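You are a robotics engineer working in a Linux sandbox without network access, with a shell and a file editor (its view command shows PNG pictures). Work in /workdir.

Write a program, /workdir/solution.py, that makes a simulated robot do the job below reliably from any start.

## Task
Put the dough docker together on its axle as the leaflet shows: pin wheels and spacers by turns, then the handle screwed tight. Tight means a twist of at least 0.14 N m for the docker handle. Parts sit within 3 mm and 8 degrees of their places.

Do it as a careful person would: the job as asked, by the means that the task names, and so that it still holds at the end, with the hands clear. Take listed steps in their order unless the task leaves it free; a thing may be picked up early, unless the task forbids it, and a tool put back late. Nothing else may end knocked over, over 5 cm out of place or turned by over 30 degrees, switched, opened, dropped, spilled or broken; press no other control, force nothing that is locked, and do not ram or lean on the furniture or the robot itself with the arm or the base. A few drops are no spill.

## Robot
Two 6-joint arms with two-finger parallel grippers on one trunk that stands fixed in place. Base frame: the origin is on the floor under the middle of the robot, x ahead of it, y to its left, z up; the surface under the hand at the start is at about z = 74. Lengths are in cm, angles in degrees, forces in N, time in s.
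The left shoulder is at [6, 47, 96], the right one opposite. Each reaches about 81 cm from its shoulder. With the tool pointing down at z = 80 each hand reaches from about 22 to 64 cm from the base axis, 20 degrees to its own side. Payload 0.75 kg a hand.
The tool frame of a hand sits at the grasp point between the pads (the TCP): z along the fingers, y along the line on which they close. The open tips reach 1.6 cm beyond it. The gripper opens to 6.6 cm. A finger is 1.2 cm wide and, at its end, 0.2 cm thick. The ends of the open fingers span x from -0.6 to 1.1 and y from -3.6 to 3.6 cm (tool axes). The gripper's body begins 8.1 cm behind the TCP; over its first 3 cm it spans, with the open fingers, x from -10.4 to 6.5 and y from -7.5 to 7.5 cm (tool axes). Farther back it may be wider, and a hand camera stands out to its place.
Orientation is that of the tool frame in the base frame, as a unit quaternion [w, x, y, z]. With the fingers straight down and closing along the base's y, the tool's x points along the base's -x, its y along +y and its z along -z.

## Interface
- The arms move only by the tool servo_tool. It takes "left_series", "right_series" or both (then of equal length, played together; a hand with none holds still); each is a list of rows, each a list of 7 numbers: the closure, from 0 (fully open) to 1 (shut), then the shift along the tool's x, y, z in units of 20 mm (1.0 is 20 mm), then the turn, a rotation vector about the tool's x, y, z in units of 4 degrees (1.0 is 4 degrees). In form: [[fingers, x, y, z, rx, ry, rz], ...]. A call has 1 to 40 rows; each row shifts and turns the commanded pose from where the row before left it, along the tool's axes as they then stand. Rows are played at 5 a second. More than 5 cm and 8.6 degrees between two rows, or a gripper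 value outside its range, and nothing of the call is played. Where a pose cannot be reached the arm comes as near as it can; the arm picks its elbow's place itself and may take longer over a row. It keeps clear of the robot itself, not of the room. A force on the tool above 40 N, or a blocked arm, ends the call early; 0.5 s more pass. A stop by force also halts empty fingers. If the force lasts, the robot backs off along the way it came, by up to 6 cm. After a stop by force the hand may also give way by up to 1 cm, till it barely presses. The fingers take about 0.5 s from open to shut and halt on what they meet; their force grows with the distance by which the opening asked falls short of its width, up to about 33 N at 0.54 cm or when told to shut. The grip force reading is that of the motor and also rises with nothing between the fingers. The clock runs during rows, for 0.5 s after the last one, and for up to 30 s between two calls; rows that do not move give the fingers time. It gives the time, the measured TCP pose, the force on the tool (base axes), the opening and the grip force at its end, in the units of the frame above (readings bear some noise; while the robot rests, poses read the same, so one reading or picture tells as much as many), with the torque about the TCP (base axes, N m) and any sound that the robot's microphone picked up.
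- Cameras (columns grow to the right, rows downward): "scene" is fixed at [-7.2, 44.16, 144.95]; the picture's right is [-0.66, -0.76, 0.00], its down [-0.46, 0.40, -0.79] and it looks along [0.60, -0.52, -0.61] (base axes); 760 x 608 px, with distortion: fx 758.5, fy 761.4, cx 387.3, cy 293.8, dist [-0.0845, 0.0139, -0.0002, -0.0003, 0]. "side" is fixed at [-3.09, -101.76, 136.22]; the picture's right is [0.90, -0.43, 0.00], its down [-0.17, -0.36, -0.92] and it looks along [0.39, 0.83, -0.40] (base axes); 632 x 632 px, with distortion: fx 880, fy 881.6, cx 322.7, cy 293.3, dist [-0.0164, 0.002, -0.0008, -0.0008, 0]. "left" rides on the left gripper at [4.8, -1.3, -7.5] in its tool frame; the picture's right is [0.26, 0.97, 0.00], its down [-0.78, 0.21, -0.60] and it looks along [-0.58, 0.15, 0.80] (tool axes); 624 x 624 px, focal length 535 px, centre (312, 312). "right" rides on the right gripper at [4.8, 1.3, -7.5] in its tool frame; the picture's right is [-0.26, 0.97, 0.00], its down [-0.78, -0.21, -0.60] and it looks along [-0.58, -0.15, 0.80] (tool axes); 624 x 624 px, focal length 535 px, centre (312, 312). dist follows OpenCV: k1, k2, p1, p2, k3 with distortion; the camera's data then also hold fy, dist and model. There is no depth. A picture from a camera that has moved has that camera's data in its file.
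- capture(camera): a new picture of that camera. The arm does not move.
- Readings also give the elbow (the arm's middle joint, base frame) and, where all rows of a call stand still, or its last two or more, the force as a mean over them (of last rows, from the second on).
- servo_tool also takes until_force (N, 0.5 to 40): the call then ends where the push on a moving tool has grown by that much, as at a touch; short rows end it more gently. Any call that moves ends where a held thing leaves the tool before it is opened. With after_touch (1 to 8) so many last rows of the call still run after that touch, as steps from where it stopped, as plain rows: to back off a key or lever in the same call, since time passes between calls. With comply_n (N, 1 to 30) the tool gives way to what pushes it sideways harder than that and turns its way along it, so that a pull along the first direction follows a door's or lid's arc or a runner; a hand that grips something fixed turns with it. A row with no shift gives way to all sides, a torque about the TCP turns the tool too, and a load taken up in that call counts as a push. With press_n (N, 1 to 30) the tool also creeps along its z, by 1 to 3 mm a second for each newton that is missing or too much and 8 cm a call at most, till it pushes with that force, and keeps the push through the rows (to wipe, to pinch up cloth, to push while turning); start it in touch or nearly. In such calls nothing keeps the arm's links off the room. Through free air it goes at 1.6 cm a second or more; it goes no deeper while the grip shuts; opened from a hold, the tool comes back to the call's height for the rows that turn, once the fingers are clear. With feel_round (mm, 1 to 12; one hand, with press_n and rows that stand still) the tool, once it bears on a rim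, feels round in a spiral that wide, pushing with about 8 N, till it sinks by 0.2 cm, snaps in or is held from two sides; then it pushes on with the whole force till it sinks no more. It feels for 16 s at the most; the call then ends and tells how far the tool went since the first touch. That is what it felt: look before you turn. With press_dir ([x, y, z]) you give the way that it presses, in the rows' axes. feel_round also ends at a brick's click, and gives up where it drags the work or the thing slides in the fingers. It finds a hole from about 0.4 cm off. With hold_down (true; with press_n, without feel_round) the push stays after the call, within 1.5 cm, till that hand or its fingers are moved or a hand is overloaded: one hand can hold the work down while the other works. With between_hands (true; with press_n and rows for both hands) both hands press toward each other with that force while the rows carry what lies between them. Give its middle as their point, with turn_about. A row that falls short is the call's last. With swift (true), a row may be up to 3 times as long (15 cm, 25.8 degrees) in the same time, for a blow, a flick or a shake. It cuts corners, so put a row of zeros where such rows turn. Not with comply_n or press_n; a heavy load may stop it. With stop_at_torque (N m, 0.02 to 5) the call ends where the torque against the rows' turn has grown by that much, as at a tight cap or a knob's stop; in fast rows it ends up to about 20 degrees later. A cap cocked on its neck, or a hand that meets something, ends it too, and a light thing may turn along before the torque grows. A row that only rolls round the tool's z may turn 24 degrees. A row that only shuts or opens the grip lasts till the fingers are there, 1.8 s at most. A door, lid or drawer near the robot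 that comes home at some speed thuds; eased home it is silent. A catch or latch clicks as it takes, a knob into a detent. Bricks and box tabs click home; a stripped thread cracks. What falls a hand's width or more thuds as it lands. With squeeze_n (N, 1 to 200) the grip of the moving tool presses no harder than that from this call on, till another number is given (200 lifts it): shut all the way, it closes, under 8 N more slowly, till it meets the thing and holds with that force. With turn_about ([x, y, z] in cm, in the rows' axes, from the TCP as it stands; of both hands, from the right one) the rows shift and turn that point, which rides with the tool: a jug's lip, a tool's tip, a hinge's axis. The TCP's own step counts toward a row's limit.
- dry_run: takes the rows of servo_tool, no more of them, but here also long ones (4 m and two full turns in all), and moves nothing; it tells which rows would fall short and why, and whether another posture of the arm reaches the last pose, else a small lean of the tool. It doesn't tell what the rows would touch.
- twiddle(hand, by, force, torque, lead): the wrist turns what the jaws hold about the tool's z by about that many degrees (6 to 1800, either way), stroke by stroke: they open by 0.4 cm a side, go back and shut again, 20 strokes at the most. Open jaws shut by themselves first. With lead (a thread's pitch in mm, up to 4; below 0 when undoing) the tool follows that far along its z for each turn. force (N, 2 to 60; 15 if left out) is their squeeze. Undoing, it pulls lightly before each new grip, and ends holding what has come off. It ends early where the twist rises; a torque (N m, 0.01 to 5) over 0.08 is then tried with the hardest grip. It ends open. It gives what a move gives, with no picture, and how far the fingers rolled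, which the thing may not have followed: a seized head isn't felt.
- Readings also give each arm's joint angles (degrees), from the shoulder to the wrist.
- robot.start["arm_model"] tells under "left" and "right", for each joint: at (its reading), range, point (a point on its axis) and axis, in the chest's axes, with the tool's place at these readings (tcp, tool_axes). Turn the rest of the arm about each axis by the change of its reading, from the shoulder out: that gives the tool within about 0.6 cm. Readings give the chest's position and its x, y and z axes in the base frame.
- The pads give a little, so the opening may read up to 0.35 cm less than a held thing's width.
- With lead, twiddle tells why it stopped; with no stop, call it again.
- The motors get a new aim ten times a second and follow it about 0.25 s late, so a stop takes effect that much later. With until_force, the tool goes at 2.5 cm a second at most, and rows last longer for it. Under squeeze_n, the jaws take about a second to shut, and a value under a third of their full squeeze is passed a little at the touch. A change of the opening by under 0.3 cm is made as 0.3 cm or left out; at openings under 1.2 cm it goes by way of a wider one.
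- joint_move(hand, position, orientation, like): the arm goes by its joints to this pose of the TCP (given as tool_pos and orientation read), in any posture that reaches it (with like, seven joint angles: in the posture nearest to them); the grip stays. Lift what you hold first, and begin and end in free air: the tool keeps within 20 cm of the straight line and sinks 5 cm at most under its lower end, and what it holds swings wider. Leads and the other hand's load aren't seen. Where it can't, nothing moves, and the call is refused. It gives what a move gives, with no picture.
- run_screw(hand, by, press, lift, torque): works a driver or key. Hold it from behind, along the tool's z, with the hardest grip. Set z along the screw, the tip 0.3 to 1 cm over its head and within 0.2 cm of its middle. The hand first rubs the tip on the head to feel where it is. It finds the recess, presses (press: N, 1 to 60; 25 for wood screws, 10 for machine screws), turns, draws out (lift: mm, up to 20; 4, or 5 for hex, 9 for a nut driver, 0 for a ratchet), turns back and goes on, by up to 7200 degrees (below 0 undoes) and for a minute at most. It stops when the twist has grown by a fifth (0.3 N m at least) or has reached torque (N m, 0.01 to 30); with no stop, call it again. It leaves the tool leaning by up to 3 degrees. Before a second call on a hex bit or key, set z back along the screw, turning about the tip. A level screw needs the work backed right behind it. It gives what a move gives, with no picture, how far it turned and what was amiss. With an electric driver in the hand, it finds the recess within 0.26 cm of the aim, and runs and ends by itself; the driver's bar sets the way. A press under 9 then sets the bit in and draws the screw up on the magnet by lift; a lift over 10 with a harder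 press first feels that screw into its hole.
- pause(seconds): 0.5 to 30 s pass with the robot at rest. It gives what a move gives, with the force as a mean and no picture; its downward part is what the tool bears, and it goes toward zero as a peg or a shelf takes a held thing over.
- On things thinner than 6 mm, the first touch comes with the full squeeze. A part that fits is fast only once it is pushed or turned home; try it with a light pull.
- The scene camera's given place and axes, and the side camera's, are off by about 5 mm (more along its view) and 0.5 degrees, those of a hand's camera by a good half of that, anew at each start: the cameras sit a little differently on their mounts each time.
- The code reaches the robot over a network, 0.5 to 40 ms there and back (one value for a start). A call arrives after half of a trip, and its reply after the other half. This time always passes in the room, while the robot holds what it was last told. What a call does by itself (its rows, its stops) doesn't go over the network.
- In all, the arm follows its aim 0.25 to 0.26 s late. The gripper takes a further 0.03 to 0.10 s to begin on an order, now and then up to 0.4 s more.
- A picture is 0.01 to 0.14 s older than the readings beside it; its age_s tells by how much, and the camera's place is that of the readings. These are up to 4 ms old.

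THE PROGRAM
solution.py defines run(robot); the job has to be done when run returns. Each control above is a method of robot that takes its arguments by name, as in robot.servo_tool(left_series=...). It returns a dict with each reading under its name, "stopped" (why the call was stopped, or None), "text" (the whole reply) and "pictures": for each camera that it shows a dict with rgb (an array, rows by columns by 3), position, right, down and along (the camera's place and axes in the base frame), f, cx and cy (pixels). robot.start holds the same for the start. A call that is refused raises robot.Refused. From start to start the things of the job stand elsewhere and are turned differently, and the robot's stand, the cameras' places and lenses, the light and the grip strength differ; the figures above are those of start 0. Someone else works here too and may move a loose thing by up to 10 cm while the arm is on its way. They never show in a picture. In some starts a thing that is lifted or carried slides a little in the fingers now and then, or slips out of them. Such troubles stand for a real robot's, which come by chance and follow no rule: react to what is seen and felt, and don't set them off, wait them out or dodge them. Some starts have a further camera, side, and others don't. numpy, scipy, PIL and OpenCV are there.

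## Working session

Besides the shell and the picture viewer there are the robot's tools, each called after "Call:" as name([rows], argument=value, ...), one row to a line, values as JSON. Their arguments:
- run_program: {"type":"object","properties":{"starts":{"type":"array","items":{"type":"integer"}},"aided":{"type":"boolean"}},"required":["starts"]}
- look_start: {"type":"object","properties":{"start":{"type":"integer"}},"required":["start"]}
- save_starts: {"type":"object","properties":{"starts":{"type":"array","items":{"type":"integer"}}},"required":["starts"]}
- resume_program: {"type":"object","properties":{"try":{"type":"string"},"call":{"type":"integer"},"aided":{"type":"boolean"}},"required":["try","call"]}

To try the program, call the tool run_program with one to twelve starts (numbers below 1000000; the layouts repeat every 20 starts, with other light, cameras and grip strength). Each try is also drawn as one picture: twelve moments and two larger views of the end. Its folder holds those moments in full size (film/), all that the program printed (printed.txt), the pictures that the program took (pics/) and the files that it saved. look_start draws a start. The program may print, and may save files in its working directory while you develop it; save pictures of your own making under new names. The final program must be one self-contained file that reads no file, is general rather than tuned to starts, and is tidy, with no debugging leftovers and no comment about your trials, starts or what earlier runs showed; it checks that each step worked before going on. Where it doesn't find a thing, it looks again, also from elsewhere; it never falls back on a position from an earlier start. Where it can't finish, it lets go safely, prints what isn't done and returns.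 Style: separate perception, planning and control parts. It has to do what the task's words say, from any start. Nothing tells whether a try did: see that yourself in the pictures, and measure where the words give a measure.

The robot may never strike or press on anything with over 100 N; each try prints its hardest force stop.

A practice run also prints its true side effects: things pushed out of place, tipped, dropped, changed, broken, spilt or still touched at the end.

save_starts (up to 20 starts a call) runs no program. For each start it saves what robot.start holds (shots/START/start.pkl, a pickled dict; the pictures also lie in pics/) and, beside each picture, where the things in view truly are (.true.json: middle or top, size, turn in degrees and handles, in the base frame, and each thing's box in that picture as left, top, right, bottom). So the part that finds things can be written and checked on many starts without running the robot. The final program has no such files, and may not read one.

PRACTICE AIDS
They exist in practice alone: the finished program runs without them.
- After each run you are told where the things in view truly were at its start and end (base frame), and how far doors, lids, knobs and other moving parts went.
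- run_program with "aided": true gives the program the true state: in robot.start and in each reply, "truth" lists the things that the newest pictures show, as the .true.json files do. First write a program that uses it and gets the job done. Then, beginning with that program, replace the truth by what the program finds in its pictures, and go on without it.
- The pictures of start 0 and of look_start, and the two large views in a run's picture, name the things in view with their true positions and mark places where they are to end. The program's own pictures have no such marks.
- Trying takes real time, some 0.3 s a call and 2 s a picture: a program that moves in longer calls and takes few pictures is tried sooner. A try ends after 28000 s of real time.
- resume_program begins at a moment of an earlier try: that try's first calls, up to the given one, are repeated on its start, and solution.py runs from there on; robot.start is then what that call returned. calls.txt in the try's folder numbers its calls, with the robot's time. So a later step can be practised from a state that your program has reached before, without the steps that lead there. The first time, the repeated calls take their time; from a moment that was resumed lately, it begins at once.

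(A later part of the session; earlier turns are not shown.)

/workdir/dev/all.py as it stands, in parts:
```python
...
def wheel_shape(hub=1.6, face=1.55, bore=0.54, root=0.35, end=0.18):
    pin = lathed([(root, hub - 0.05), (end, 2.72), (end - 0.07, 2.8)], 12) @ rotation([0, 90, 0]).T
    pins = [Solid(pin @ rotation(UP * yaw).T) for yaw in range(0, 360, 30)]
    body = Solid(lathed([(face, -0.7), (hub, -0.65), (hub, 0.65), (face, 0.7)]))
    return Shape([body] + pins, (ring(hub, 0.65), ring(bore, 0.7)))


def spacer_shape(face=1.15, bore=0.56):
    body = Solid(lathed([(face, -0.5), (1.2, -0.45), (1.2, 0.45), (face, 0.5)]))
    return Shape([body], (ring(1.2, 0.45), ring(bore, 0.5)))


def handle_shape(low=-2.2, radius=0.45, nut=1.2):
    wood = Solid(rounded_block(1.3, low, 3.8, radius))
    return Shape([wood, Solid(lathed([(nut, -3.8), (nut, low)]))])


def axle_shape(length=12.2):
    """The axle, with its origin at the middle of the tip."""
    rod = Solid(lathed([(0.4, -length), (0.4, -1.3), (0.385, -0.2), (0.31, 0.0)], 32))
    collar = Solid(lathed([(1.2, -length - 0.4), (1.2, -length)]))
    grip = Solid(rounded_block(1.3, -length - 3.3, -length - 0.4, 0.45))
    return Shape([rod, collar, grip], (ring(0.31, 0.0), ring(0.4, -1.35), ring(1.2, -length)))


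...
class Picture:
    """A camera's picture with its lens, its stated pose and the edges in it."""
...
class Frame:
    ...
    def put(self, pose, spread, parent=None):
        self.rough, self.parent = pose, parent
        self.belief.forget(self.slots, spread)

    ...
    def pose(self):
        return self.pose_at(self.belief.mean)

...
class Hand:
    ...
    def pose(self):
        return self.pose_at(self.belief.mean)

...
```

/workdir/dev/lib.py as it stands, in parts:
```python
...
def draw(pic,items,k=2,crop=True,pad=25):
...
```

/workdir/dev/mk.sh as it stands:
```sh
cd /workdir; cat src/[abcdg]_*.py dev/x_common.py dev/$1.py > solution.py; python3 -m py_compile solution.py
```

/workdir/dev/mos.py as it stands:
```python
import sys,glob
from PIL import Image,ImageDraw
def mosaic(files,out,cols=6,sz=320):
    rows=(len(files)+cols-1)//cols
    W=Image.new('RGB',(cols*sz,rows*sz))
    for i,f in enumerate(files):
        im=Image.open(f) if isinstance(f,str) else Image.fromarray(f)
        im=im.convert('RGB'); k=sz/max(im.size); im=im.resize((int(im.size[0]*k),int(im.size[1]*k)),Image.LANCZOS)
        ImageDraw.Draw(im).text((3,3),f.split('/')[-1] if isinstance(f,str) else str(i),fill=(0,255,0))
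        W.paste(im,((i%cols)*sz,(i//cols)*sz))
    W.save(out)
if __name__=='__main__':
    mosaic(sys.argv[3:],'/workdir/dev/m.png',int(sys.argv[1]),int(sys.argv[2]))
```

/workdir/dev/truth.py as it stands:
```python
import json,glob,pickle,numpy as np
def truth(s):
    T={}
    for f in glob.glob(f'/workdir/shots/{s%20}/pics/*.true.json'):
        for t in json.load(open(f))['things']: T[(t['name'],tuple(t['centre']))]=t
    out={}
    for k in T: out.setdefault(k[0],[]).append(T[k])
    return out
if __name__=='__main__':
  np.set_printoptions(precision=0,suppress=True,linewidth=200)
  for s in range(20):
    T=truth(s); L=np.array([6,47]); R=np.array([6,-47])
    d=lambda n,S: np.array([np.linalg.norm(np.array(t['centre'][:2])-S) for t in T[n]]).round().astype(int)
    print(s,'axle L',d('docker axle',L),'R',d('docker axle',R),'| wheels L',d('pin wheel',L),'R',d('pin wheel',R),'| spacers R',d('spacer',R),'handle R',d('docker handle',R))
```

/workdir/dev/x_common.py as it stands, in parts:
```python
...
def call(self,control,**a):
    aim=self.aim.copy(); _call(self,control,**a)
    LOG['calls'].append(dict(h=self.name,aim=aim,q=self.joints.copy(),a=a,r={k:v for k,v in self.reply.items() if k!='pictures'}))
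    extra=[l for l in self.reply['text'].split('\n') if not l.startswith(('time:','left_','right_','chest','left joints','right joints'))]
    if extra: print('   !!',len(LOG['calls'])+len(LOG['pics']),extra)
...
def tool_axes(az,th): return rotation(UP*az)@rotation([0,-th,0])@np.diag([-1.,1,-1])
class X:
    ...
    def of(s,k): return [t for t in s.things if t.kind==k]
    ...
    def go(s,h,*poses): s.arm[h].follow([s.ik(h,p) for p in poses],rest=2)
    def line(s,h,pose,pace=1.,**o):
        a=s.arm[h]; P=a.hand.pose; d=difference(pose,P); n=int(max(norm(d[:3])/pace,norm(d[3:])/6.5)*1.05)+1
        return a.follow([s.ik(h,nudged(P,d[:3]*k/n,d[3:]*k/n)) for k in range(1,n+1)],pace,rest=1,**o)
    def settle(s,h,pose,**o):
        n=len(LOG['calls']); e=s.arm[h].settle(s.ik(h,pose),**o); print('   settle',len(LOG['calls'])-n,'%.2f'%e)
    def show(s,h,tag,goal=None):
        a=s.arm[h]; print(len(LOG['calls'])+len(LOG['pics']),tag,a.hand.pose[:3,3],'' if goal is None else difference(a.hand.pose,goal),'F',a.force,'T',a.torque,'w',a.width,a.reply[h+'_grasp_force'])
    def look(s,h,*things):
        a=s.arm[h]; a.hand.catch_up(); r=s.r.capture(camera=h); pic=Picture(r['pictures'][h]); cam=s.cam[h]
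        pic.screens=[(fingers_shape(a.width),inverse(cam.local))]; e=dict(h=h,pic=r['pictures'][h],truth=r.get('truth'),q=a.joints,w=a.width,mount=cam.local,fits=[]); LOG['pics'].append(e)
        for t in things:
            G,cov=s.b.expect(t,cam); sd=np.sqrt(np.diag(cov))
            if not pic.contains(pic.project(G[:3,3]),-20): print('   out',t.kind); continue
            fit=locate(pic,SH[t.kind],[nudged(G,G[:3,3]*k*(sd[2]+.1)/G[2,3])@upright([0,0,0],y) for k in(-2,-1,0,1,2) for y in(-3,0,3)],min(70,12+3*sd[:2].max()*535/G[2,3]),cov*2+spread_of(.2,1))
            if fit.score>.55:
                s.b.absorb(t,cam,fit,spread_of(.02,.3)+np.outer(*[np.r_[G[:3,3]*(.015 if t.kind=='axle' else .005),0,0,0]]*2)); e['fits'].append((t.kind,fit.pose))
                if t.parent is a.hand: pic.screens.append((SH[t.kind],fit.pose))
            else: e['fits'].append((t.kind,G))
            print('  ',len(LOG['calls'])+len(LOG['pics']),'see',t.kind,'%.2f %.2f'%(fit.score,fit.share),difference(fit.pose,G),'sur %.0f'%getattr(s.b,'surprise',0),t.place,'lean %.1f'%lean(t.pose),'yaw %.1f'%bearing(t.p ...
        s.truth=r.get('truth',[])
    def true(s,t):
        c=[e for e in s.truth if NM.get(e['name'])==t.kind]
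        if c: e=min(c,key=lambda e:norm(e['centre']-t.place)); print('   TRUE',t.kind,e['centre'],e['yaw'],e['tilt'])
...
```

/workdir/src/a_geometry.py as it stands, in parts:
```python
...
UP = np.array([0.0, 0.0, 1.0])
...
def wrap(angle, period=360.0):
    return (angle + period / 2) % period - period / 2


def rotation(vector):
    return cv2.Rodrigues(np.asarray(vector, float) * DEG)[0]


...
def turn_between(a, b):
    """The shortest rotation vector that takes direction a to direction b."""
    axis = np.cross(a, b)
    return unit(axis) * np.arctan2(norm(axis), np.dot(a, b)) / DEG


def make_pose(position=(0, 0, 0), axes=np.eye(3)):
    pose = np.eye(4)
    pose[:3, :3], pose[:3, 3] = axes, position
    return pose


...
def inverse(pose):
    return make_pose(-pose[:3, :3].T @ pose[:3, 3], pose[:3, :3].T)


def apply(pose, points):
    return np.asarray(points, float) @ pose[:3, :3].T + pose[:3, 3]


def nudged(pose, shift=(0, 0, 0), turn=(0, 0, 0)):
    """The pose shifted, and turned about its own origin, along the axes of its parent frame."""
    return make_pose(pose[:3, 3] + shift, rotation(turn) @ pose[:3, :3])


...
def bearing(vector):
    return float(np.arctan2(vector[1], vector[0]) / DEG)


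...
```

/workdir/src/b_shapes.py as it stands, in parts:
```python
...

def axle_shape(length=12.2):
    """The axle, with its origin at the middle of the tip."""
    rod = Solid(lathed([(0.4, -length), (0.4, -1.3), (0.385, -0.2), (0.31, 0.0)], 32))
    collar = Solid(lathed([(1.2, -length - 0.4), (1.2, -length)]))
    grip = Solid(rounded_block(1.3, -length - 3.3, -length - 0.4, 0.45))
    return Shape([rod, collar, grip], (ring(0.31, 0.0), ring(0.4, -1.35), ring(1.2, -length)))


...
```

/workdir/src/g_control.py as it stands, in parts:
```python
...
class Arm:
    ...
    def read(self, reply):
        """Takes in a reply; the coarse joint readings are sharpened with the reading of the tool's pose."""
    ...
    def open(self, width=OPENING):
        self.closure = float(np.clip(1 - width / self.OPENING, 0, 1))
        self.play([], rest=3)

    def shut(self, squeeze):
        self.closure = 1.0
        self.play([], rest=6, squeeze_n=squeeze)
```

```bash
cd /workdir && head -62 runs/006_start3/printed.txt | cut -c1-170; cat > dev/ov.py <<'E'
from lib import *
import glob
L=pickle.load(open(glob.glob(f'/workdir/runs/{sys.argv[1]}*')[0]+'/log.pkl','rb'))
SH={'wheel':wheel_shape(),'spacer':spacer_shape(),'handle':handle_shape(),'axle':axle_shape()}
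ix=eval(sys.argv[2]); cols=int(sys.argv[3]) if len(sys.argv)>3 else 4
mosaic([draw(Picture(L['pics'][i]['pic']),[(SH[k],p) for k,p in L['pics'][i]['fits']],1,False) for i in ix],'/workdir/dev/m.png',cols,1600//cols)
E
python3 dev/ov.py 006 "[1,2,4,5,6,8,10,11,14,15,17,21]"
```

```text
   3 see wheel 0.84 0.99 [ 0.36  0.04 -0.06 -0.31  2.17 -2.91] sur 2 [28.85 16.89 76.7 ] lean 0.1 yaw -110.4
   5 see wheel 0.81 1.00 [-0.01  0.06 -0.04  0.05 -0.18 -0.23] sur 0 [28.87 16.89 76.7 ] lean 0.1 yaw -110.6
6 at [28.81 16.87 77.52] [-0.04 -0.06  0.26  0.04 -0.14  0.05] F [-1.   1.5  2.6] T [0.05 0.01 0.04] w 6.6 0.0
   settle 9 0.06
16 shut [28.9  17.02 77.3 ] [ 0.06  0.09  0.04 -0.12  0.1   0.17] F [-0.5  0.4 -0.2] T [ 0.    0.06 -0.02] w 5.35 11.2
   17 see wheel 0.79 0.98 [ 0.09  0.02 -0.04  0.15  0.26 -0.5 ] sur 0 [28.92 16.97 76.73] lean 0.5 yaw -110.2
   19 see wheel 0.77 0.98 [ 0.    0.    0.   -0.07  0.05 -0.  ] sur 0 [28.8  17.12 79.7 ] lean 0.5 yaw -110.6
   TRUE wheel [28.7, 17.0, 79.7] -111.0 0
   21 see wheel 0.76 0.98 [ 0.01 -0.    0.01  0.08 -0.15  0.04] sur 0 [ 39.12  -3.45 100.79] lean 1.6 yaw -102.2
   21 see axle 0.84 0.27 [ 0.19 -0.03  0.07  0.8  -2.68  0.5 ] sur 1 [40.62 -5.43 95.  ] lean 0.1 yaw -90.0
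   23 see wheel 0.77 0.98 [-0.   -0.    0.   -0.01  0.02  0.01] sur 0 [40.53 -5.58 97.59] lean 0.3 yaw -101.2
   23 see axle 0.87 0.28 [-0.03 -0.05  0.07  0.76 -2.52  1.08] sur 1 [40.59 -5.46 95.  ] lean 0.1 yaw -90.0
   settle 4 0.03
28 hover [40.57 -5.38 96.6 ] [ 0.02  0.02  0.02  0.1  -0.08  0.13] F [-2.3  2.6 -0.3] T [0.07 0.04 0.01] w 5.35 11.2
29 in [40.47 -5.38 94.99] [-0.08  0.02  0.11 -0.34  0.09  0.06] F [-0.3 -0.4  0.2] T [0.07 0.04 0.05] w 5.35 11.6
   30 see wheel 0.77 0.98 [-0.    0.   -0.01 -0.11 -0.09 -0.04] sur 0 [40.5  -5.45 94.41] lean 0.5 yaw -101.5
   30 see axle 0.85 0.12 [ 0.01  0.02 -0.18  0.45 -2.71  1.33] sur 1 [40.58 -5.44 95.  ] lean 0.1 yaw -90.0
   TRUE wheel [40.4, -5.5, 94.4] -102.0 1
31 down [40.69 -5.29 84.95] [ 0.15  0.1   0.18 -0.11 -0.36 -0.12] F [ 0.8 -0.8  1. ] T [ 0.04  0.   -0.01] w 5.35 10.7
   32 see wheel 0.74 0.98 [ 0.   -0.    0.   -0.02  0.08 -0.01] sur 0 [40.73 -5.35 84.37] lean 0.3 yaw -101.6
   out axle
   TRUE wheel [40.6, -5.4, 84.3] -102.0 0
   35 see wheel 0.81 1.00 [-0.14 -0.55  0.33 -0.35 -0.55  0.11] sur 3 [40.67 -5.22 83.23] lean 0.2 yaw -101.6
   out axle
   TRUE wheel [40.5, -5.5, 83.1] -102.0 0
   TRUE axle [40.5, -5.5, 84.9] -90.0 0
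   39 see spacer 0.96 1.00 [ 0.16  0.13 -0.1  -0.23  1.56  1.48] sur 1 [ 40.86 -22.66  76.5 ] lean 0.1 yaw -11.7
   41 see spacer 1.00 1.00 [-0.17  0.01  0.01 -0.26 -0.76  1.28] sur 1 [ 40.88 -22.8   76.5 ] lean 0.0 yaw -11.9
42 at [ 41.08 -22.81  77.48] [ 0.28  0.05  0.05  0.13  0.01 -0.04] F [-1.7 -1.5  1.6] T [ 0.07 -0.04  0.04] w 6.6 0.1
   settle 7 0.04
50 shut [ 40.87 -22.94  77.49] [ 0.07 -0.09  0.06 -0.04  0.08 -0.16] F [-1.1 -1.7 -0.4] T [-0.02  0.01  0.03] w 2.33 10.0
   51 see spacer 0.95 0.94 [-0.1   0.05  0.02 -0.57 -3.41  1.75] sur 1 [ 40.96 -22.88  76.53] lean 0.4 yaw -14.6
   53 see spacer 0.93 0.93 [ 0.    0.   -0.   -0.07 -0.65  0.71] sur 0 [ 40.96 -23.01  79.7 ] lean 0.4 yaw -15.6
   TRUE spacer [40.9, -22.7, 79.7] -12.0 0
   55 see spacer 0.83 0.93 [-0.   -0.   -0.01 -0.11 -2.23  1.23] sur 0 [ 39.02  -5.86 101.58] lean 0.9 yaw 0.4
   55 see axle 0.88 0.27 [-0.38 -0.2  -0.31  0.38 -0.21 -0.05] sur 2 [40.69 -5.33 95.  ] lean 0.1 yaw -90.0
   57 see spacer 0.89 0.94 [-0.   -0.    0.02  0.19  1.98 -1.3 ] sur 0 [40.83 -5.48 97.5 ] lean 0.3 yaw 0.8
   57 see axle 0.81 0.32 [-0.01 -0.    0.03  0.8   2.77 -1.79] sur 0 [40.7  -5.32 95.  ] lean 0.1 yaw -89.8
   settle 10 0.07
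68 hover [40.58 -5.43 96.79] [-0.06 -0.02  0.02 -0.06  0.1  -0.49] F [-0.5 -0.1  0. ] T [ 0.01 -0.05  0.02] w 2.33 10.7
69 in [40.61 -5.35 95.67] [-0.03  0.06  0.2   0.14 -0.13 -0.06] F [-0.5 -0.1  1. ] T [-0.08  0.02 -0.01] w 2.33 10.4
   70 see spacer 0.85 0.94 [ 0.   -0.    0.   -0.28 -2.2   1.38] sur 0 [40.67 -5.26 94.7 ] lean 0.1 yaw -1.4
   70 see axle 0.77 0.16 [ 0.   -0.    0.33  0.18  0.2   0.18] sur 2 [40.7  -5.32 95.  ] lean 0.1 yaw -89.6
   TRUE spacer [40.6, -5.4, 94.6] 4.0 0
71 down [40.66 -5.44 87.76] [ 0.03 -0.03 -0.01  0.31  0.22  0.03] F [-0.1  0.4  2.6] T [-0.08  0.05 -0.04] w 2.33 11.3
   72 see spacer 0.60 0.94 [ 0.   -0.    0.01 -0.23 -2.16  1.21] sur 0 [40.72 -5.34 86.78] lean 0.4 yaw -2.9
   out axle
   TRUE spacer [40.6, -5.4, 86.6] 4.0 1
   75 see spacer 0.82 1.00 [-0.02 -1.36  1.04 -1.09  3.17 -1.89] sur 18 [40.59 -5.45 84.64] lean 0.5 yaw -1.5
   75 see axle 0.47 0.94 [ 0.05  0.26  0.28 -1.16  0.01  0.28] sur 18 [40.74 -5.4  95.  ] lean 0.2 yaw -89.6
   TRUE spacer [40.5, -5.4, 84.3] 4.0 0
   TRUE axle [40.5, -5.5, 84.9] -90.0 0
   79 see wheel 0.84 1.00 [ 0.23  0.03 -0.03 -0.37  0.08 -0.04] sur 0 [36.23 23.89 76.7 ] lean 0.1 yaw -77.9
   81 see wheel 0.85 1.00 [ 0.01  0.06 -0.04 -0.04  0.01 -0.16] sur 0 [36.23 23.92 76.71] lean 0.1 yaw -78.0
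82 at [36.12 23.96 77.43] [ 0.03 -0.11 -0.09  0.29  0.27 -0.02] F [-2.   0.1  1.5] T [ 0.01 -0.01  0.04] w 6.55 0.1
   settle 5 0.07
88 shut [36.09 24.12 77.45] [ 0.    0.05 -0.07  0.15  0.18  0.19] F [-1.6 -0.1  0.9] T [ 0.02 -0.02 -0.01] w 5.53 10.7
   89 see wheel 0.78 0.99 [ 0.02  0.05 -0.02  0.01  0.08  0.  ] sur 0 [36.26 23.94 76.76] lean 0.0 yaw -77.9
   91 see wheel 0.72 0.99 [-0.   -0.    0.01 -0.02 -0.08 -0.05] sur 0 [36.21 24.07 79.78] lean 0.4 yaw -78.2
   TRUE wheel [36.2, 23.9, 79.7] -79.0 0
   93 see wheel 0.73 0.99 [ 0.   -0.   -0.    0.05 -0.08  0.06] sur 0 [ 39.79  -3.25 100.64] lean 1.5 yaw -85.1
   93 see axle 0.86 0.26 [ 0.02 -0.03 -0.1   0.53 -2.9   1.01] sur 0 [40.74 -5.4  95.  ] lean 0.2 yaw -89.7
```

View /workdir/dev/m.png

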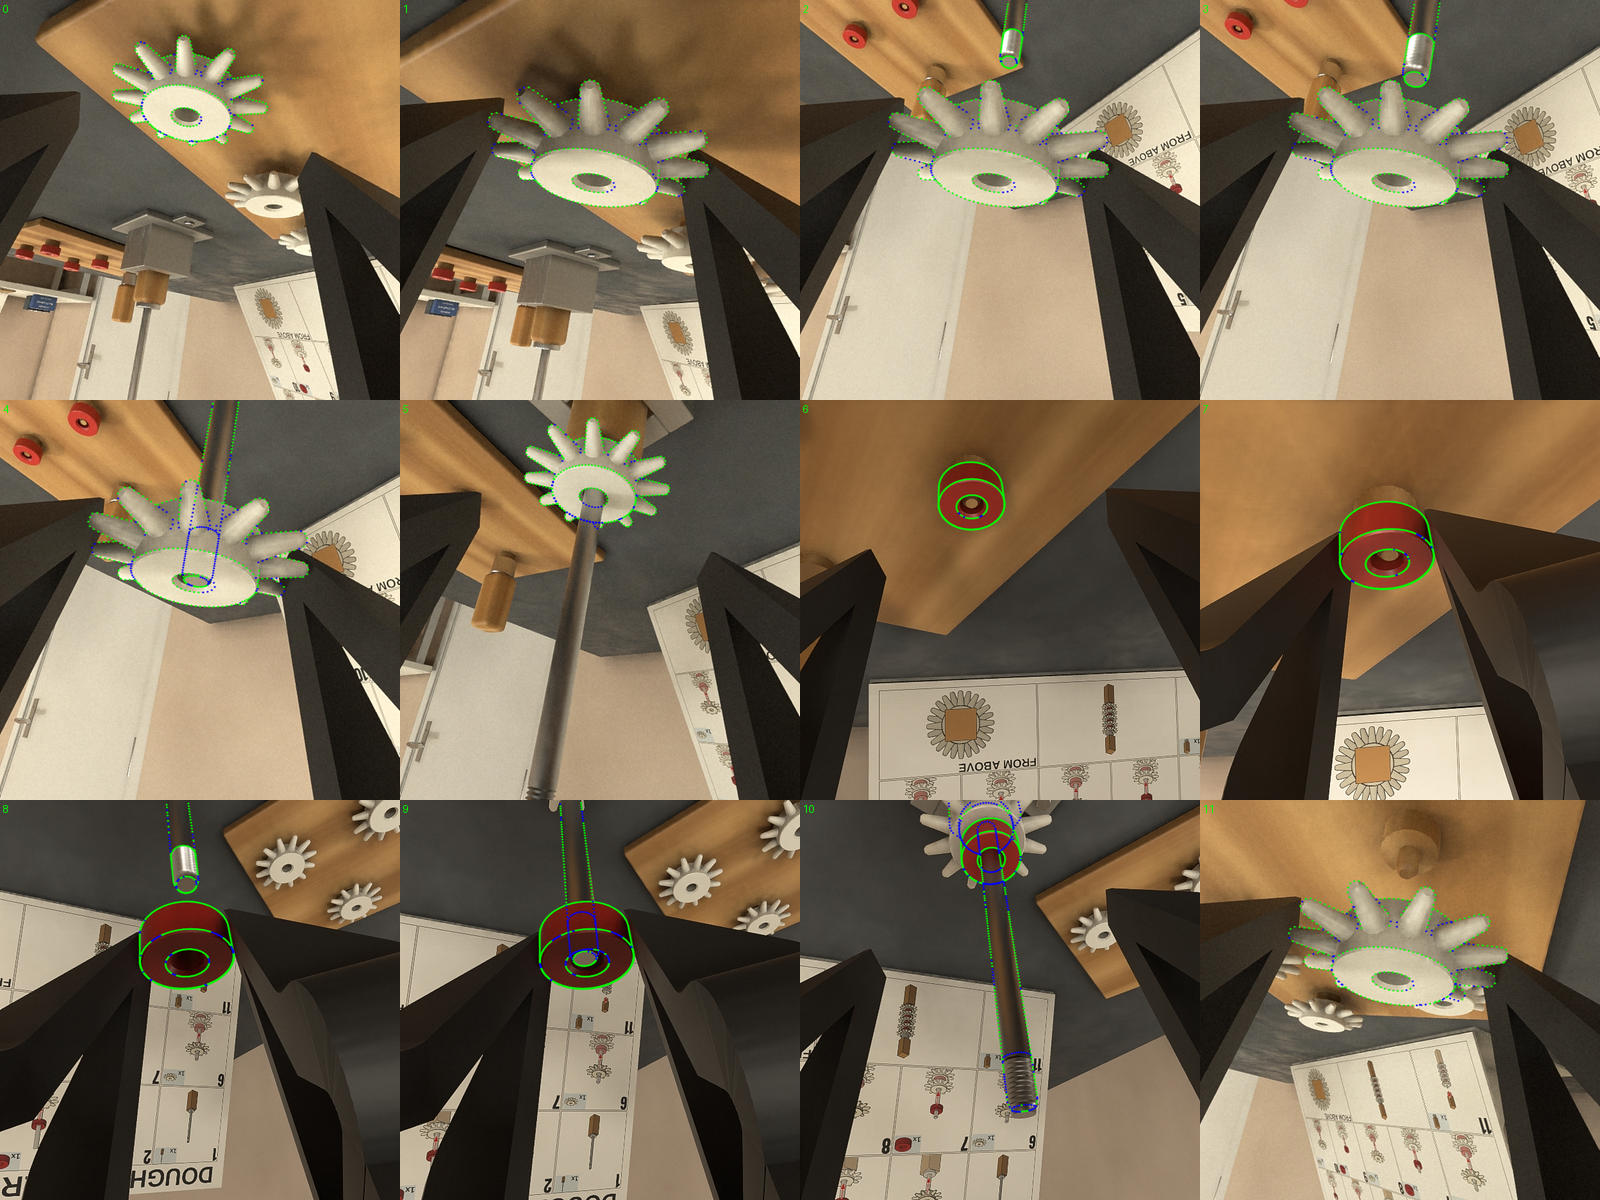

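```bash
cd /workdir
sed -i 's/def axle_shape(length=12.2)/def axle_shape(length=12.6)/' src/b_shapes.py
python3 - <<'E'
s=open('/workdir/dev/x_common.py').read()
s=s.replace("0,0,0]]*2)); e['fits']","0,0,0]]*2)+(t.kind in('axle','spacer'))*np.outer(*[np.r_[0,0,0,G[:3,2]*30]]*2)); e['fits']")
s+='''
def handle_on(x,th,depth=2.6,squeeze=20,turn=0):
    h='right'; a=x.arm[h]; A=x.axle; w=x.of('handle')[0]
    back=lambda P,d:P@make_pose([0,0,-d])
    az=x.az('left',A.place); R=tool_axes(az,40); M=x.cam['left'].local
    x.go('left',make_pose(A.place-R@apply(M,[0,-3,27]),R)); x.look('left',A)
    def grasp():
        az=x.az(h,w.place); az+=wrap(bearing(w.pose[:,0])-az,90)
        return make_pose(apply(w.pose,[0,0,3.8-depth+1]),tool_axes(az,th))@make_pose([-.255,0,-.6])
    x.go(h,make_pose(A.place,tool_axes(x.az(h,A.place),20))@make_pose([0,0,-7])); x.look(h,A)
    x.go(h,nudged(back(grasp(),6),UP*12),back(grasp(),11)@make_pose([3,0,0])); x.look(h,w)
    x.go(h,back(grasp(),5)@make_pose([3,0,0])); x.look(h,w); x.go(h,back(grasp(),3.5))
    x.line(h,grasp()); x.show(h,'at',grasp()); x.settle(h,grasp(),within=.08); a.shut(squeeze); x.show(h,'shut',grasp())
    hold=lambda:w.put(inverse(a.hand.pose)@w.pose,[.2]*3+[2]*3,a.hand)
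    hold(); x.look(h,w); x.line(h,nudged(a.hand.pose,UP*3)); hold(); x.look(h,w); x.true(w)
    def over(z,turn=turn):
        az=x.az(h,A.place)+turn-bearing(np.cross(a.hand.pose[:3,1],UP)); ax=A.pose[:3,2]
        R=rotation(UP*az)@w.pose[:3,:3]; R=rotation(turn_between(R[:,2],ax))@R
        return make_pose(A.place+ax*z,R)@inverse(w.local)
    x.go(h,nudged(a.hand.pose,UP*19),nudged(over(3.8+1),-3.5*rotation(UP*x.az(h,A.place))[:,0])); hold(); x.look(h,w,A); x.look('left',w,A)
    x.line(h,over(3.8+.4)); x.settle(h,over(3.8+.4),point=apply(w.local,[0,0,-3.8])); x.look('left',w,A); x.true(w); x.true(A)
    x.settle(h,over(3.8+.25),point=apply(w.local,[0,0,-3.8])); x.show(h,'hover',over(3.8+.25))
    return a,w,A,over
'''
open('/workdir/dev/x_common.py','w').write(s)
E
cat > dev/x2.py <<'E'
def main(x):
    a,w,A,over=handle_on(x,0); h='right'
    for i in range(6):
        x.line(h,nudged(a.hand.pose,-UP*.35),.3,until_force=10); x.show(h,'in',over(3.8))
    x.look('left',w,A); x.true(w)
    for i in range(5):
        a.call('twiddle',hand=h,by=360,force=15,torque=.2,lead=1.25); x.show(h,'tw',over(3.8)); x.look('left',A); x.true(w)
E
sh dev/mk.sh x2
```

```text
(no output)
```

Call:
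run_program(starts=[2], aided=true)

```text
start 2: the program ran to its end; ended at 241 s after 60 calls; force stops 0; side effects: none; picture: runs/007_start2/film.png
truly, at the start (base frame, cm): pin wheel middle [28.8, 7.5, 76.7], turned -64.0 degrees; spacer middle [26.7, -24.9, 76.5], turned 6.0 degrees; pin wheel middle [36.7, 11.4, 76.7], turned -53.0 degrees; spacer middle [27.6, -32.9, 76.5], turned 6.0 degrees; pin wheel middle [44.6, 15.3, 76.7], turned -42.0 degrees; spacer middle [34.2, -24.2, 76.5], turned 6.0 degrees; pin wheel middle [28.7, 17.7, 76.7], turned -31.0 degrees; spacer middle [35.0, -32.1, 76.5], turned 6.0 degrees; pin wheel middle [36.6, 21.6, 76.7], turned -20.0 degrees; docker handle middle [43.1, -27.3, 79.8], turned -84.0 degrees; docker axle middle [35.5, -10.5, 84.9], turned -90.0 degrees; peg board middle [34.7, 15.5, 75.4], turned -64.0 degrees; peg board middle [35.1, -28.1, 75.4], turned -84.0 degrees; docker leaflet middle [65.3, -13.6, 87.3], turned -101.0 degrees
truly, at the end (base frame, cm): pin wheel middle [28.8, 7.5, 76.7], turned -64.0 degrees; spacer middle [26.7, -24.9, 76.5], turned 6.0 degrees; pin wheel middle [36.7, 11.4, 76.7], turned -53.0 degrees; spacer middle [27.6, -32.9, 76.5], turned 6.0 degrees; pin wheel middle [44.6, 15.3, 76.7], turned -42.0 degrees; spacer middle [34.2, -24.2, 76.5], turned 6.0 degrees; pin wheel middle [28.7, 17.7, 76.7], turned -31.0 degrees; spacer middle [35.0, -32.1, 76.5], turned 6.0 degrees; pin wheel middle [36.6, 21.6, 76.7], turned -20.0 degrees; docker handle middle [35.5, -10.5, 97.4], turned -40.0 degrees; docker axle middle [35.5, -10.5, 84.9], turned -92.0 degrees; peg board middle [35.1, -28.1, 75.4], turned -84.0 degrees; peg board middle [34.7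, 15.5, 75.4], turned -64.0 degrees; docker leaflet middle [65.3, -13.6, 87.3], turned -101.0 degrees
 -0.01  0.  ] w 2.52 17.6
46 in [ 35.43 -10.08 100.76] [-0.08 -0.06 -0.97 -0.02  0.06  0.23] F [3.7 5.2 1.4] T [-0.06  0.06 -0.02] w 2.52 17.3
47 in [ 35.4  -10.12 100.76] [-0.12 -0.1  -0.96  0.31 -0.2   0.24] F [2.3 4.1 3.8] T [-0.13  0.16 -0.02] w 2.52 17.6
48 in [ 35.43 -10.08 100.75] [-0.09 -0.06 -0.97  0.62 -0.43  0.23] F [2.2 4.1 5.6] T [-0.13  0.18  0.04] w 2.52 17.4
49 in [ 35.43 -10.08 100.74] [-0.08 -0.06 -0.98  0.94 -0.69  0.23] F [2.  3.8 7.7] T [-0.14  0.17  0.02] w 2.52 17.3
   50 see handle 0.33 0.85 [ 0.43  0.2   1.58  0.59 -1.1  -0.35] sur 1 [ 35.25 -10.36  97.81] lean 1.2 yaw -38.0
   50 see axle -0.05 0.68 [-0.35  0.01  0.48 -0.08 -0.25 -0.3 ] sur 1 [ 35.29 -10.35  95.  ] lean 0.0 yaw -89.9
   TRUE handle [35.6, -10.6, 97.9] -38.0 0
   !! 51 ['fingers rolled: 360.0', 'strokes: 4']
51 tw [ 35.36 -10.24 100.51] [-0.15 -0.22 -1.22  0.14 -0.18  1.62] F [ 1.2  2.1 -0.7] T [ 0.02 -0.02  0.  ] w 5.93 0.0
   52 see axle -0.04 0.84 [ 0.06  0.12  0.71  0.21 -3.14  0.29] sur 1 [ 35.29 -10.35  95.  ] lean 0.0 yaw -89.9
   TRUE handle [35.5, -10.5, 97.7] -35.0 0
   !! 53 ['fingers rolled: 360.0', 'strokes: 4']
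53 tw [ 35.08 -10.31  99.45] [-0.43 -0.28 -2.28  0.27 -0.45 -5.45] F [ 0.5  0.5 -0.9] T [ 0.03 -0.04 -0.01] w 6.55 0.1
   54 see axle -0.04 0.67 [-0.34  0.01  0.48  0.59 -2.85  0.24] sur 1 [ 35.29 -10.35  95.  ] lean 0.0 yaw -89.9
   TRUE handle [35.5, -10.5, 97.6] -42.0 0
   !! 55 ['fingers rolled: 360.0', 'strokes: 4']
55 tw [ 35.03 -10.51  98.13] [-0.48 -0.49 -3.6   0.14 -0.7  -3.75] F [0.4 1.5 0.1] T [0.04 0.   0.03] w 6.55 0.1
   56 see axle -0.04 0.68 [-0.47 -0.06  0.81  0.27 -0.16 -0.32] sur 1 [ 35.29 -10.35  95.  ] lean 0.0 yaw -89.9
   TRUE handle [35.5, -10.5, 97.5] -40.0 0
   !! 57 ['fingers rolled: 331.0', 'strokes: 5', 'stopped: the twist at the wrist rose to the torque asked for']
57 tw [ 34.83 -10.62  96.91] [-0.68 -0.6  -4.82  0.02 -0.84 -7.03] F [-0.5 -1.8 -0.2] T [0.05 0.01 0.03] w 6.01 0.2
   58 see axle -0.05 0.67 [-0.34  0.02  0.42  0.17 -0.19 -0.32] sur 1 [ 35.29 -10.35  95.  ] lean 0.0 yaw -89.9
   TRUE handle [35.5, -10.5, 97.4] -40.0 0
   !! 59 ['fingers rolled: 0.0', 'strokes: 2', 'stopped: the twist at the wrist rose to the torque asked for']
59 tw [ 34.82 -10.62  96.91] [ -0.69  -0.6   -4.82   0.12  -0.81 -11.93] F [-0.9 -1.3 -0.8] T [ 0.01 -0.05 -0.02] w 4.11 0.0
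   60 see axle -0.04 0.70 [-0.48 -0.07  0.89  0.51 -3.05  0.26] sur 1 [ 35.29 -10.35  95.  ] lean 0.0 yaw -89.9
   TRUE handle [35.5, -10.5, 97.4] -40.0 0
```

```bash
cd /workdir && head -32 runs/007_start2/printed.txt | cut -c1-170; python3 dev/ov.py 007 "[0,1,2,3,4,5,6,7,8,9,10,14]"; sed -n 40,46p runs/007_start2/calls.txt | cut -c1-200
```

```text
   2 see axle 0.87 0.67 [-0.26  0.6  -0.03  0.32 -2.89 -0.64] sur 0 [ 35.49 -10.48  95.  ] lean 0.0 yaw -90.0
   4 see axle 0.72 0.53 [ 0.7   0.61  0.24 -2.71 -1.67  0.35] sur 3 [ 35.24 -10.4   95.  ] lean 0.1 yaw -90.0
   6 see handle 0.70 1.00 [-0.2  -0.27  0.09 -0.65 -1.31  1.22] sur 2 [ 42.83 -27.34  79.79] lean 0.1 yaw -84.9
   8 see handle 0.76 1.00 [ 0.03  0.01 -0.02  0.11  0.67 -0.61] sur 0 [ 42.82 -27.33  79.8 ] lean 0.1 yaw -84.6
10 at [ 43.17 -27.28  82.65] [ 0.1   0.03  0.05 -0.05  0.26 -0.32] F [1.5 0.5 1.9] T [ 0.03  0.02 -0.05] w 6.6 0.1
   settle 4 0.05
15 shut [ 43.25 -27.31  82.7 ] [ 0.18  0.    0.11  0.04 -0.08  0.18] F [ 0.   1.4 -0.1] T [-0.04  0.03  0.04] w 2.52 18.0
   16 see handle 0.72 1.00 [ 0.    0.06 -0.03 -0.24 -0.12  1.05] sur 0 [ 42.86 -27.33  79.85] lean 0.7 yaw -85.5
   18 see handle 0.70 0.89 [ 0.   -0.02  0.06  0.35  0.68 -0.4 ] sur 0 [ 42.64 -27.63  82.46] lean 0.9 yaw -85.2
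   TRUE handle [42.9, -27.6, 82.5] -84.0 1
   20 see handle 0.82 0.89 [-0.01 -0.01  0.03 -0.06  0.37 -0.8 ] sur 0 [ 33.28 -13.25 100.14] lean 1.1 yaw -39.0
   20 see axle 0.63 0.31 [-0.05 -0.13  0.67  0.41 -0.42  0.6 ] sur 1 [ 35.29 -10.35  95.  ] lean 0.0 yaw -89.9
   21 see handle 0.00 0.00 [-1.33  0.68  0.92  0.55 -2.82  0.85] sur 1 [ 33.23 -13.23 100.16] lean 1.0 yaw -38.8
   21 see axle -0.07 0.83 [-0.08  0.08  0.84 -0.87 -0.04 -0.15] sur 1 [ 35.29 -10.35  95.  ] lean 0.0 yaw -89.9
   settle 10 0.22
   33 see handle 0.16 0.82 [ 0.99 -0.18 -0.63  0.26 -1.91  0.78] sur 1 [ 35.41 -10.26  99.37] lean 0.1 yaw -38.1
   33 see axle -0.04 0.68 [-0.21  0.08  0.19 -0.4  -0.34 -0.71] sur 1 [ 35.29 -10.35  95.  ] lean 0.0 yaw -89.9
   TRUE handle [35.7, -10.4, 99.4] -38.0 0
   TRUE axle [35.5, -10.5, 84.9] -90.0 0
   settle 10 0.21
43 hover [ 35.5  -10.04 101.77] [-0.01 -0.02 -0.21  0.02  0.03  0.18] F [3.8 3.5 1.7] T [-0.02  0.   -0.02] w 2.52 17.7
44 in [ 35.49 -10.03 101.55] [-0.02 -0.01 -0.18  0.07 -0.01  0.19] F [3.3 3.9 0.4] T [-0.04  0.   -0.02] w 2.52 17.8
45 in [ 35.45 -10.09 101.16] [-0.06 -0.07 -0.57 -0.11  0.11  0.21] F [ 2.   4.8 -0.5] T [-0.04 -0.01  0.  ] w 2.52 17.6
46 in [ 35.43 -10.08 100.76] [-0.08 -0.06 -0.97 -0.02  0.06  0.23] F [3.7 5.2 1.4] T [-0.06  0.06 -0.02] w 2.52 17.3
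47 in [ 35.4  -10.12 100.76] [-0.12 -0.1  -0.96  0.31 -0.2   0.24] F [2.3 4.1 3.8] T [-0.13  0.16 -0.02] w 2.52 17.6
48 in [ 35.43 -10.08 100.75] [-0.09 -0.06 -0.97  0.62 -0.43  0.23] F [2.2 4.1 5.6] T [-0.13  0.18  0.04] w 2.52 17.4
49 in [ 35.43 -10.08 100.74] [-0.08 -0.06 -0.98  0.94 -0.69  0.23] F [2.  3.8 7.7] T [-0.14  0.17  0.02] w 2.52 17.3
   50 see handle 0.33 0.85 [ 0.43  0.2   1.58  0.59 -1.1  -0.35] sur 1 [ 35.25 -10.36  97.81] lean 1.2 yaw -38.0
   50 see axle -0.05 0.68 [-0.35  0.01  0.48 -0.08 -0.25 -0.3 ] sur 1 [ 35.29 -10.35  95.  ] lean 0.0 yaw -89.9
   TRUE handle [35.6, -10.6, 97.9] -38.0 0
   !! 51 ['fingers rolled: 360.0', 'strokes: 4']
51 tw [ 35.36 -10.24 100.51] [-0.15 -0.22 -1.22  0.14 -0.18  1.62] F [ 1.2  2.1 -0.7] T [ 0.02 -0.02  0.  ] w 5.93 0.0
40 47.7 s servo_tool
41 48.6 s servo_tool
42 49.6 s servo_tool
43 50.5 s servo_tool
44 51.6 s servo_tool
45 52.8 s servo_tool
46 53.9 s servo_tool
```

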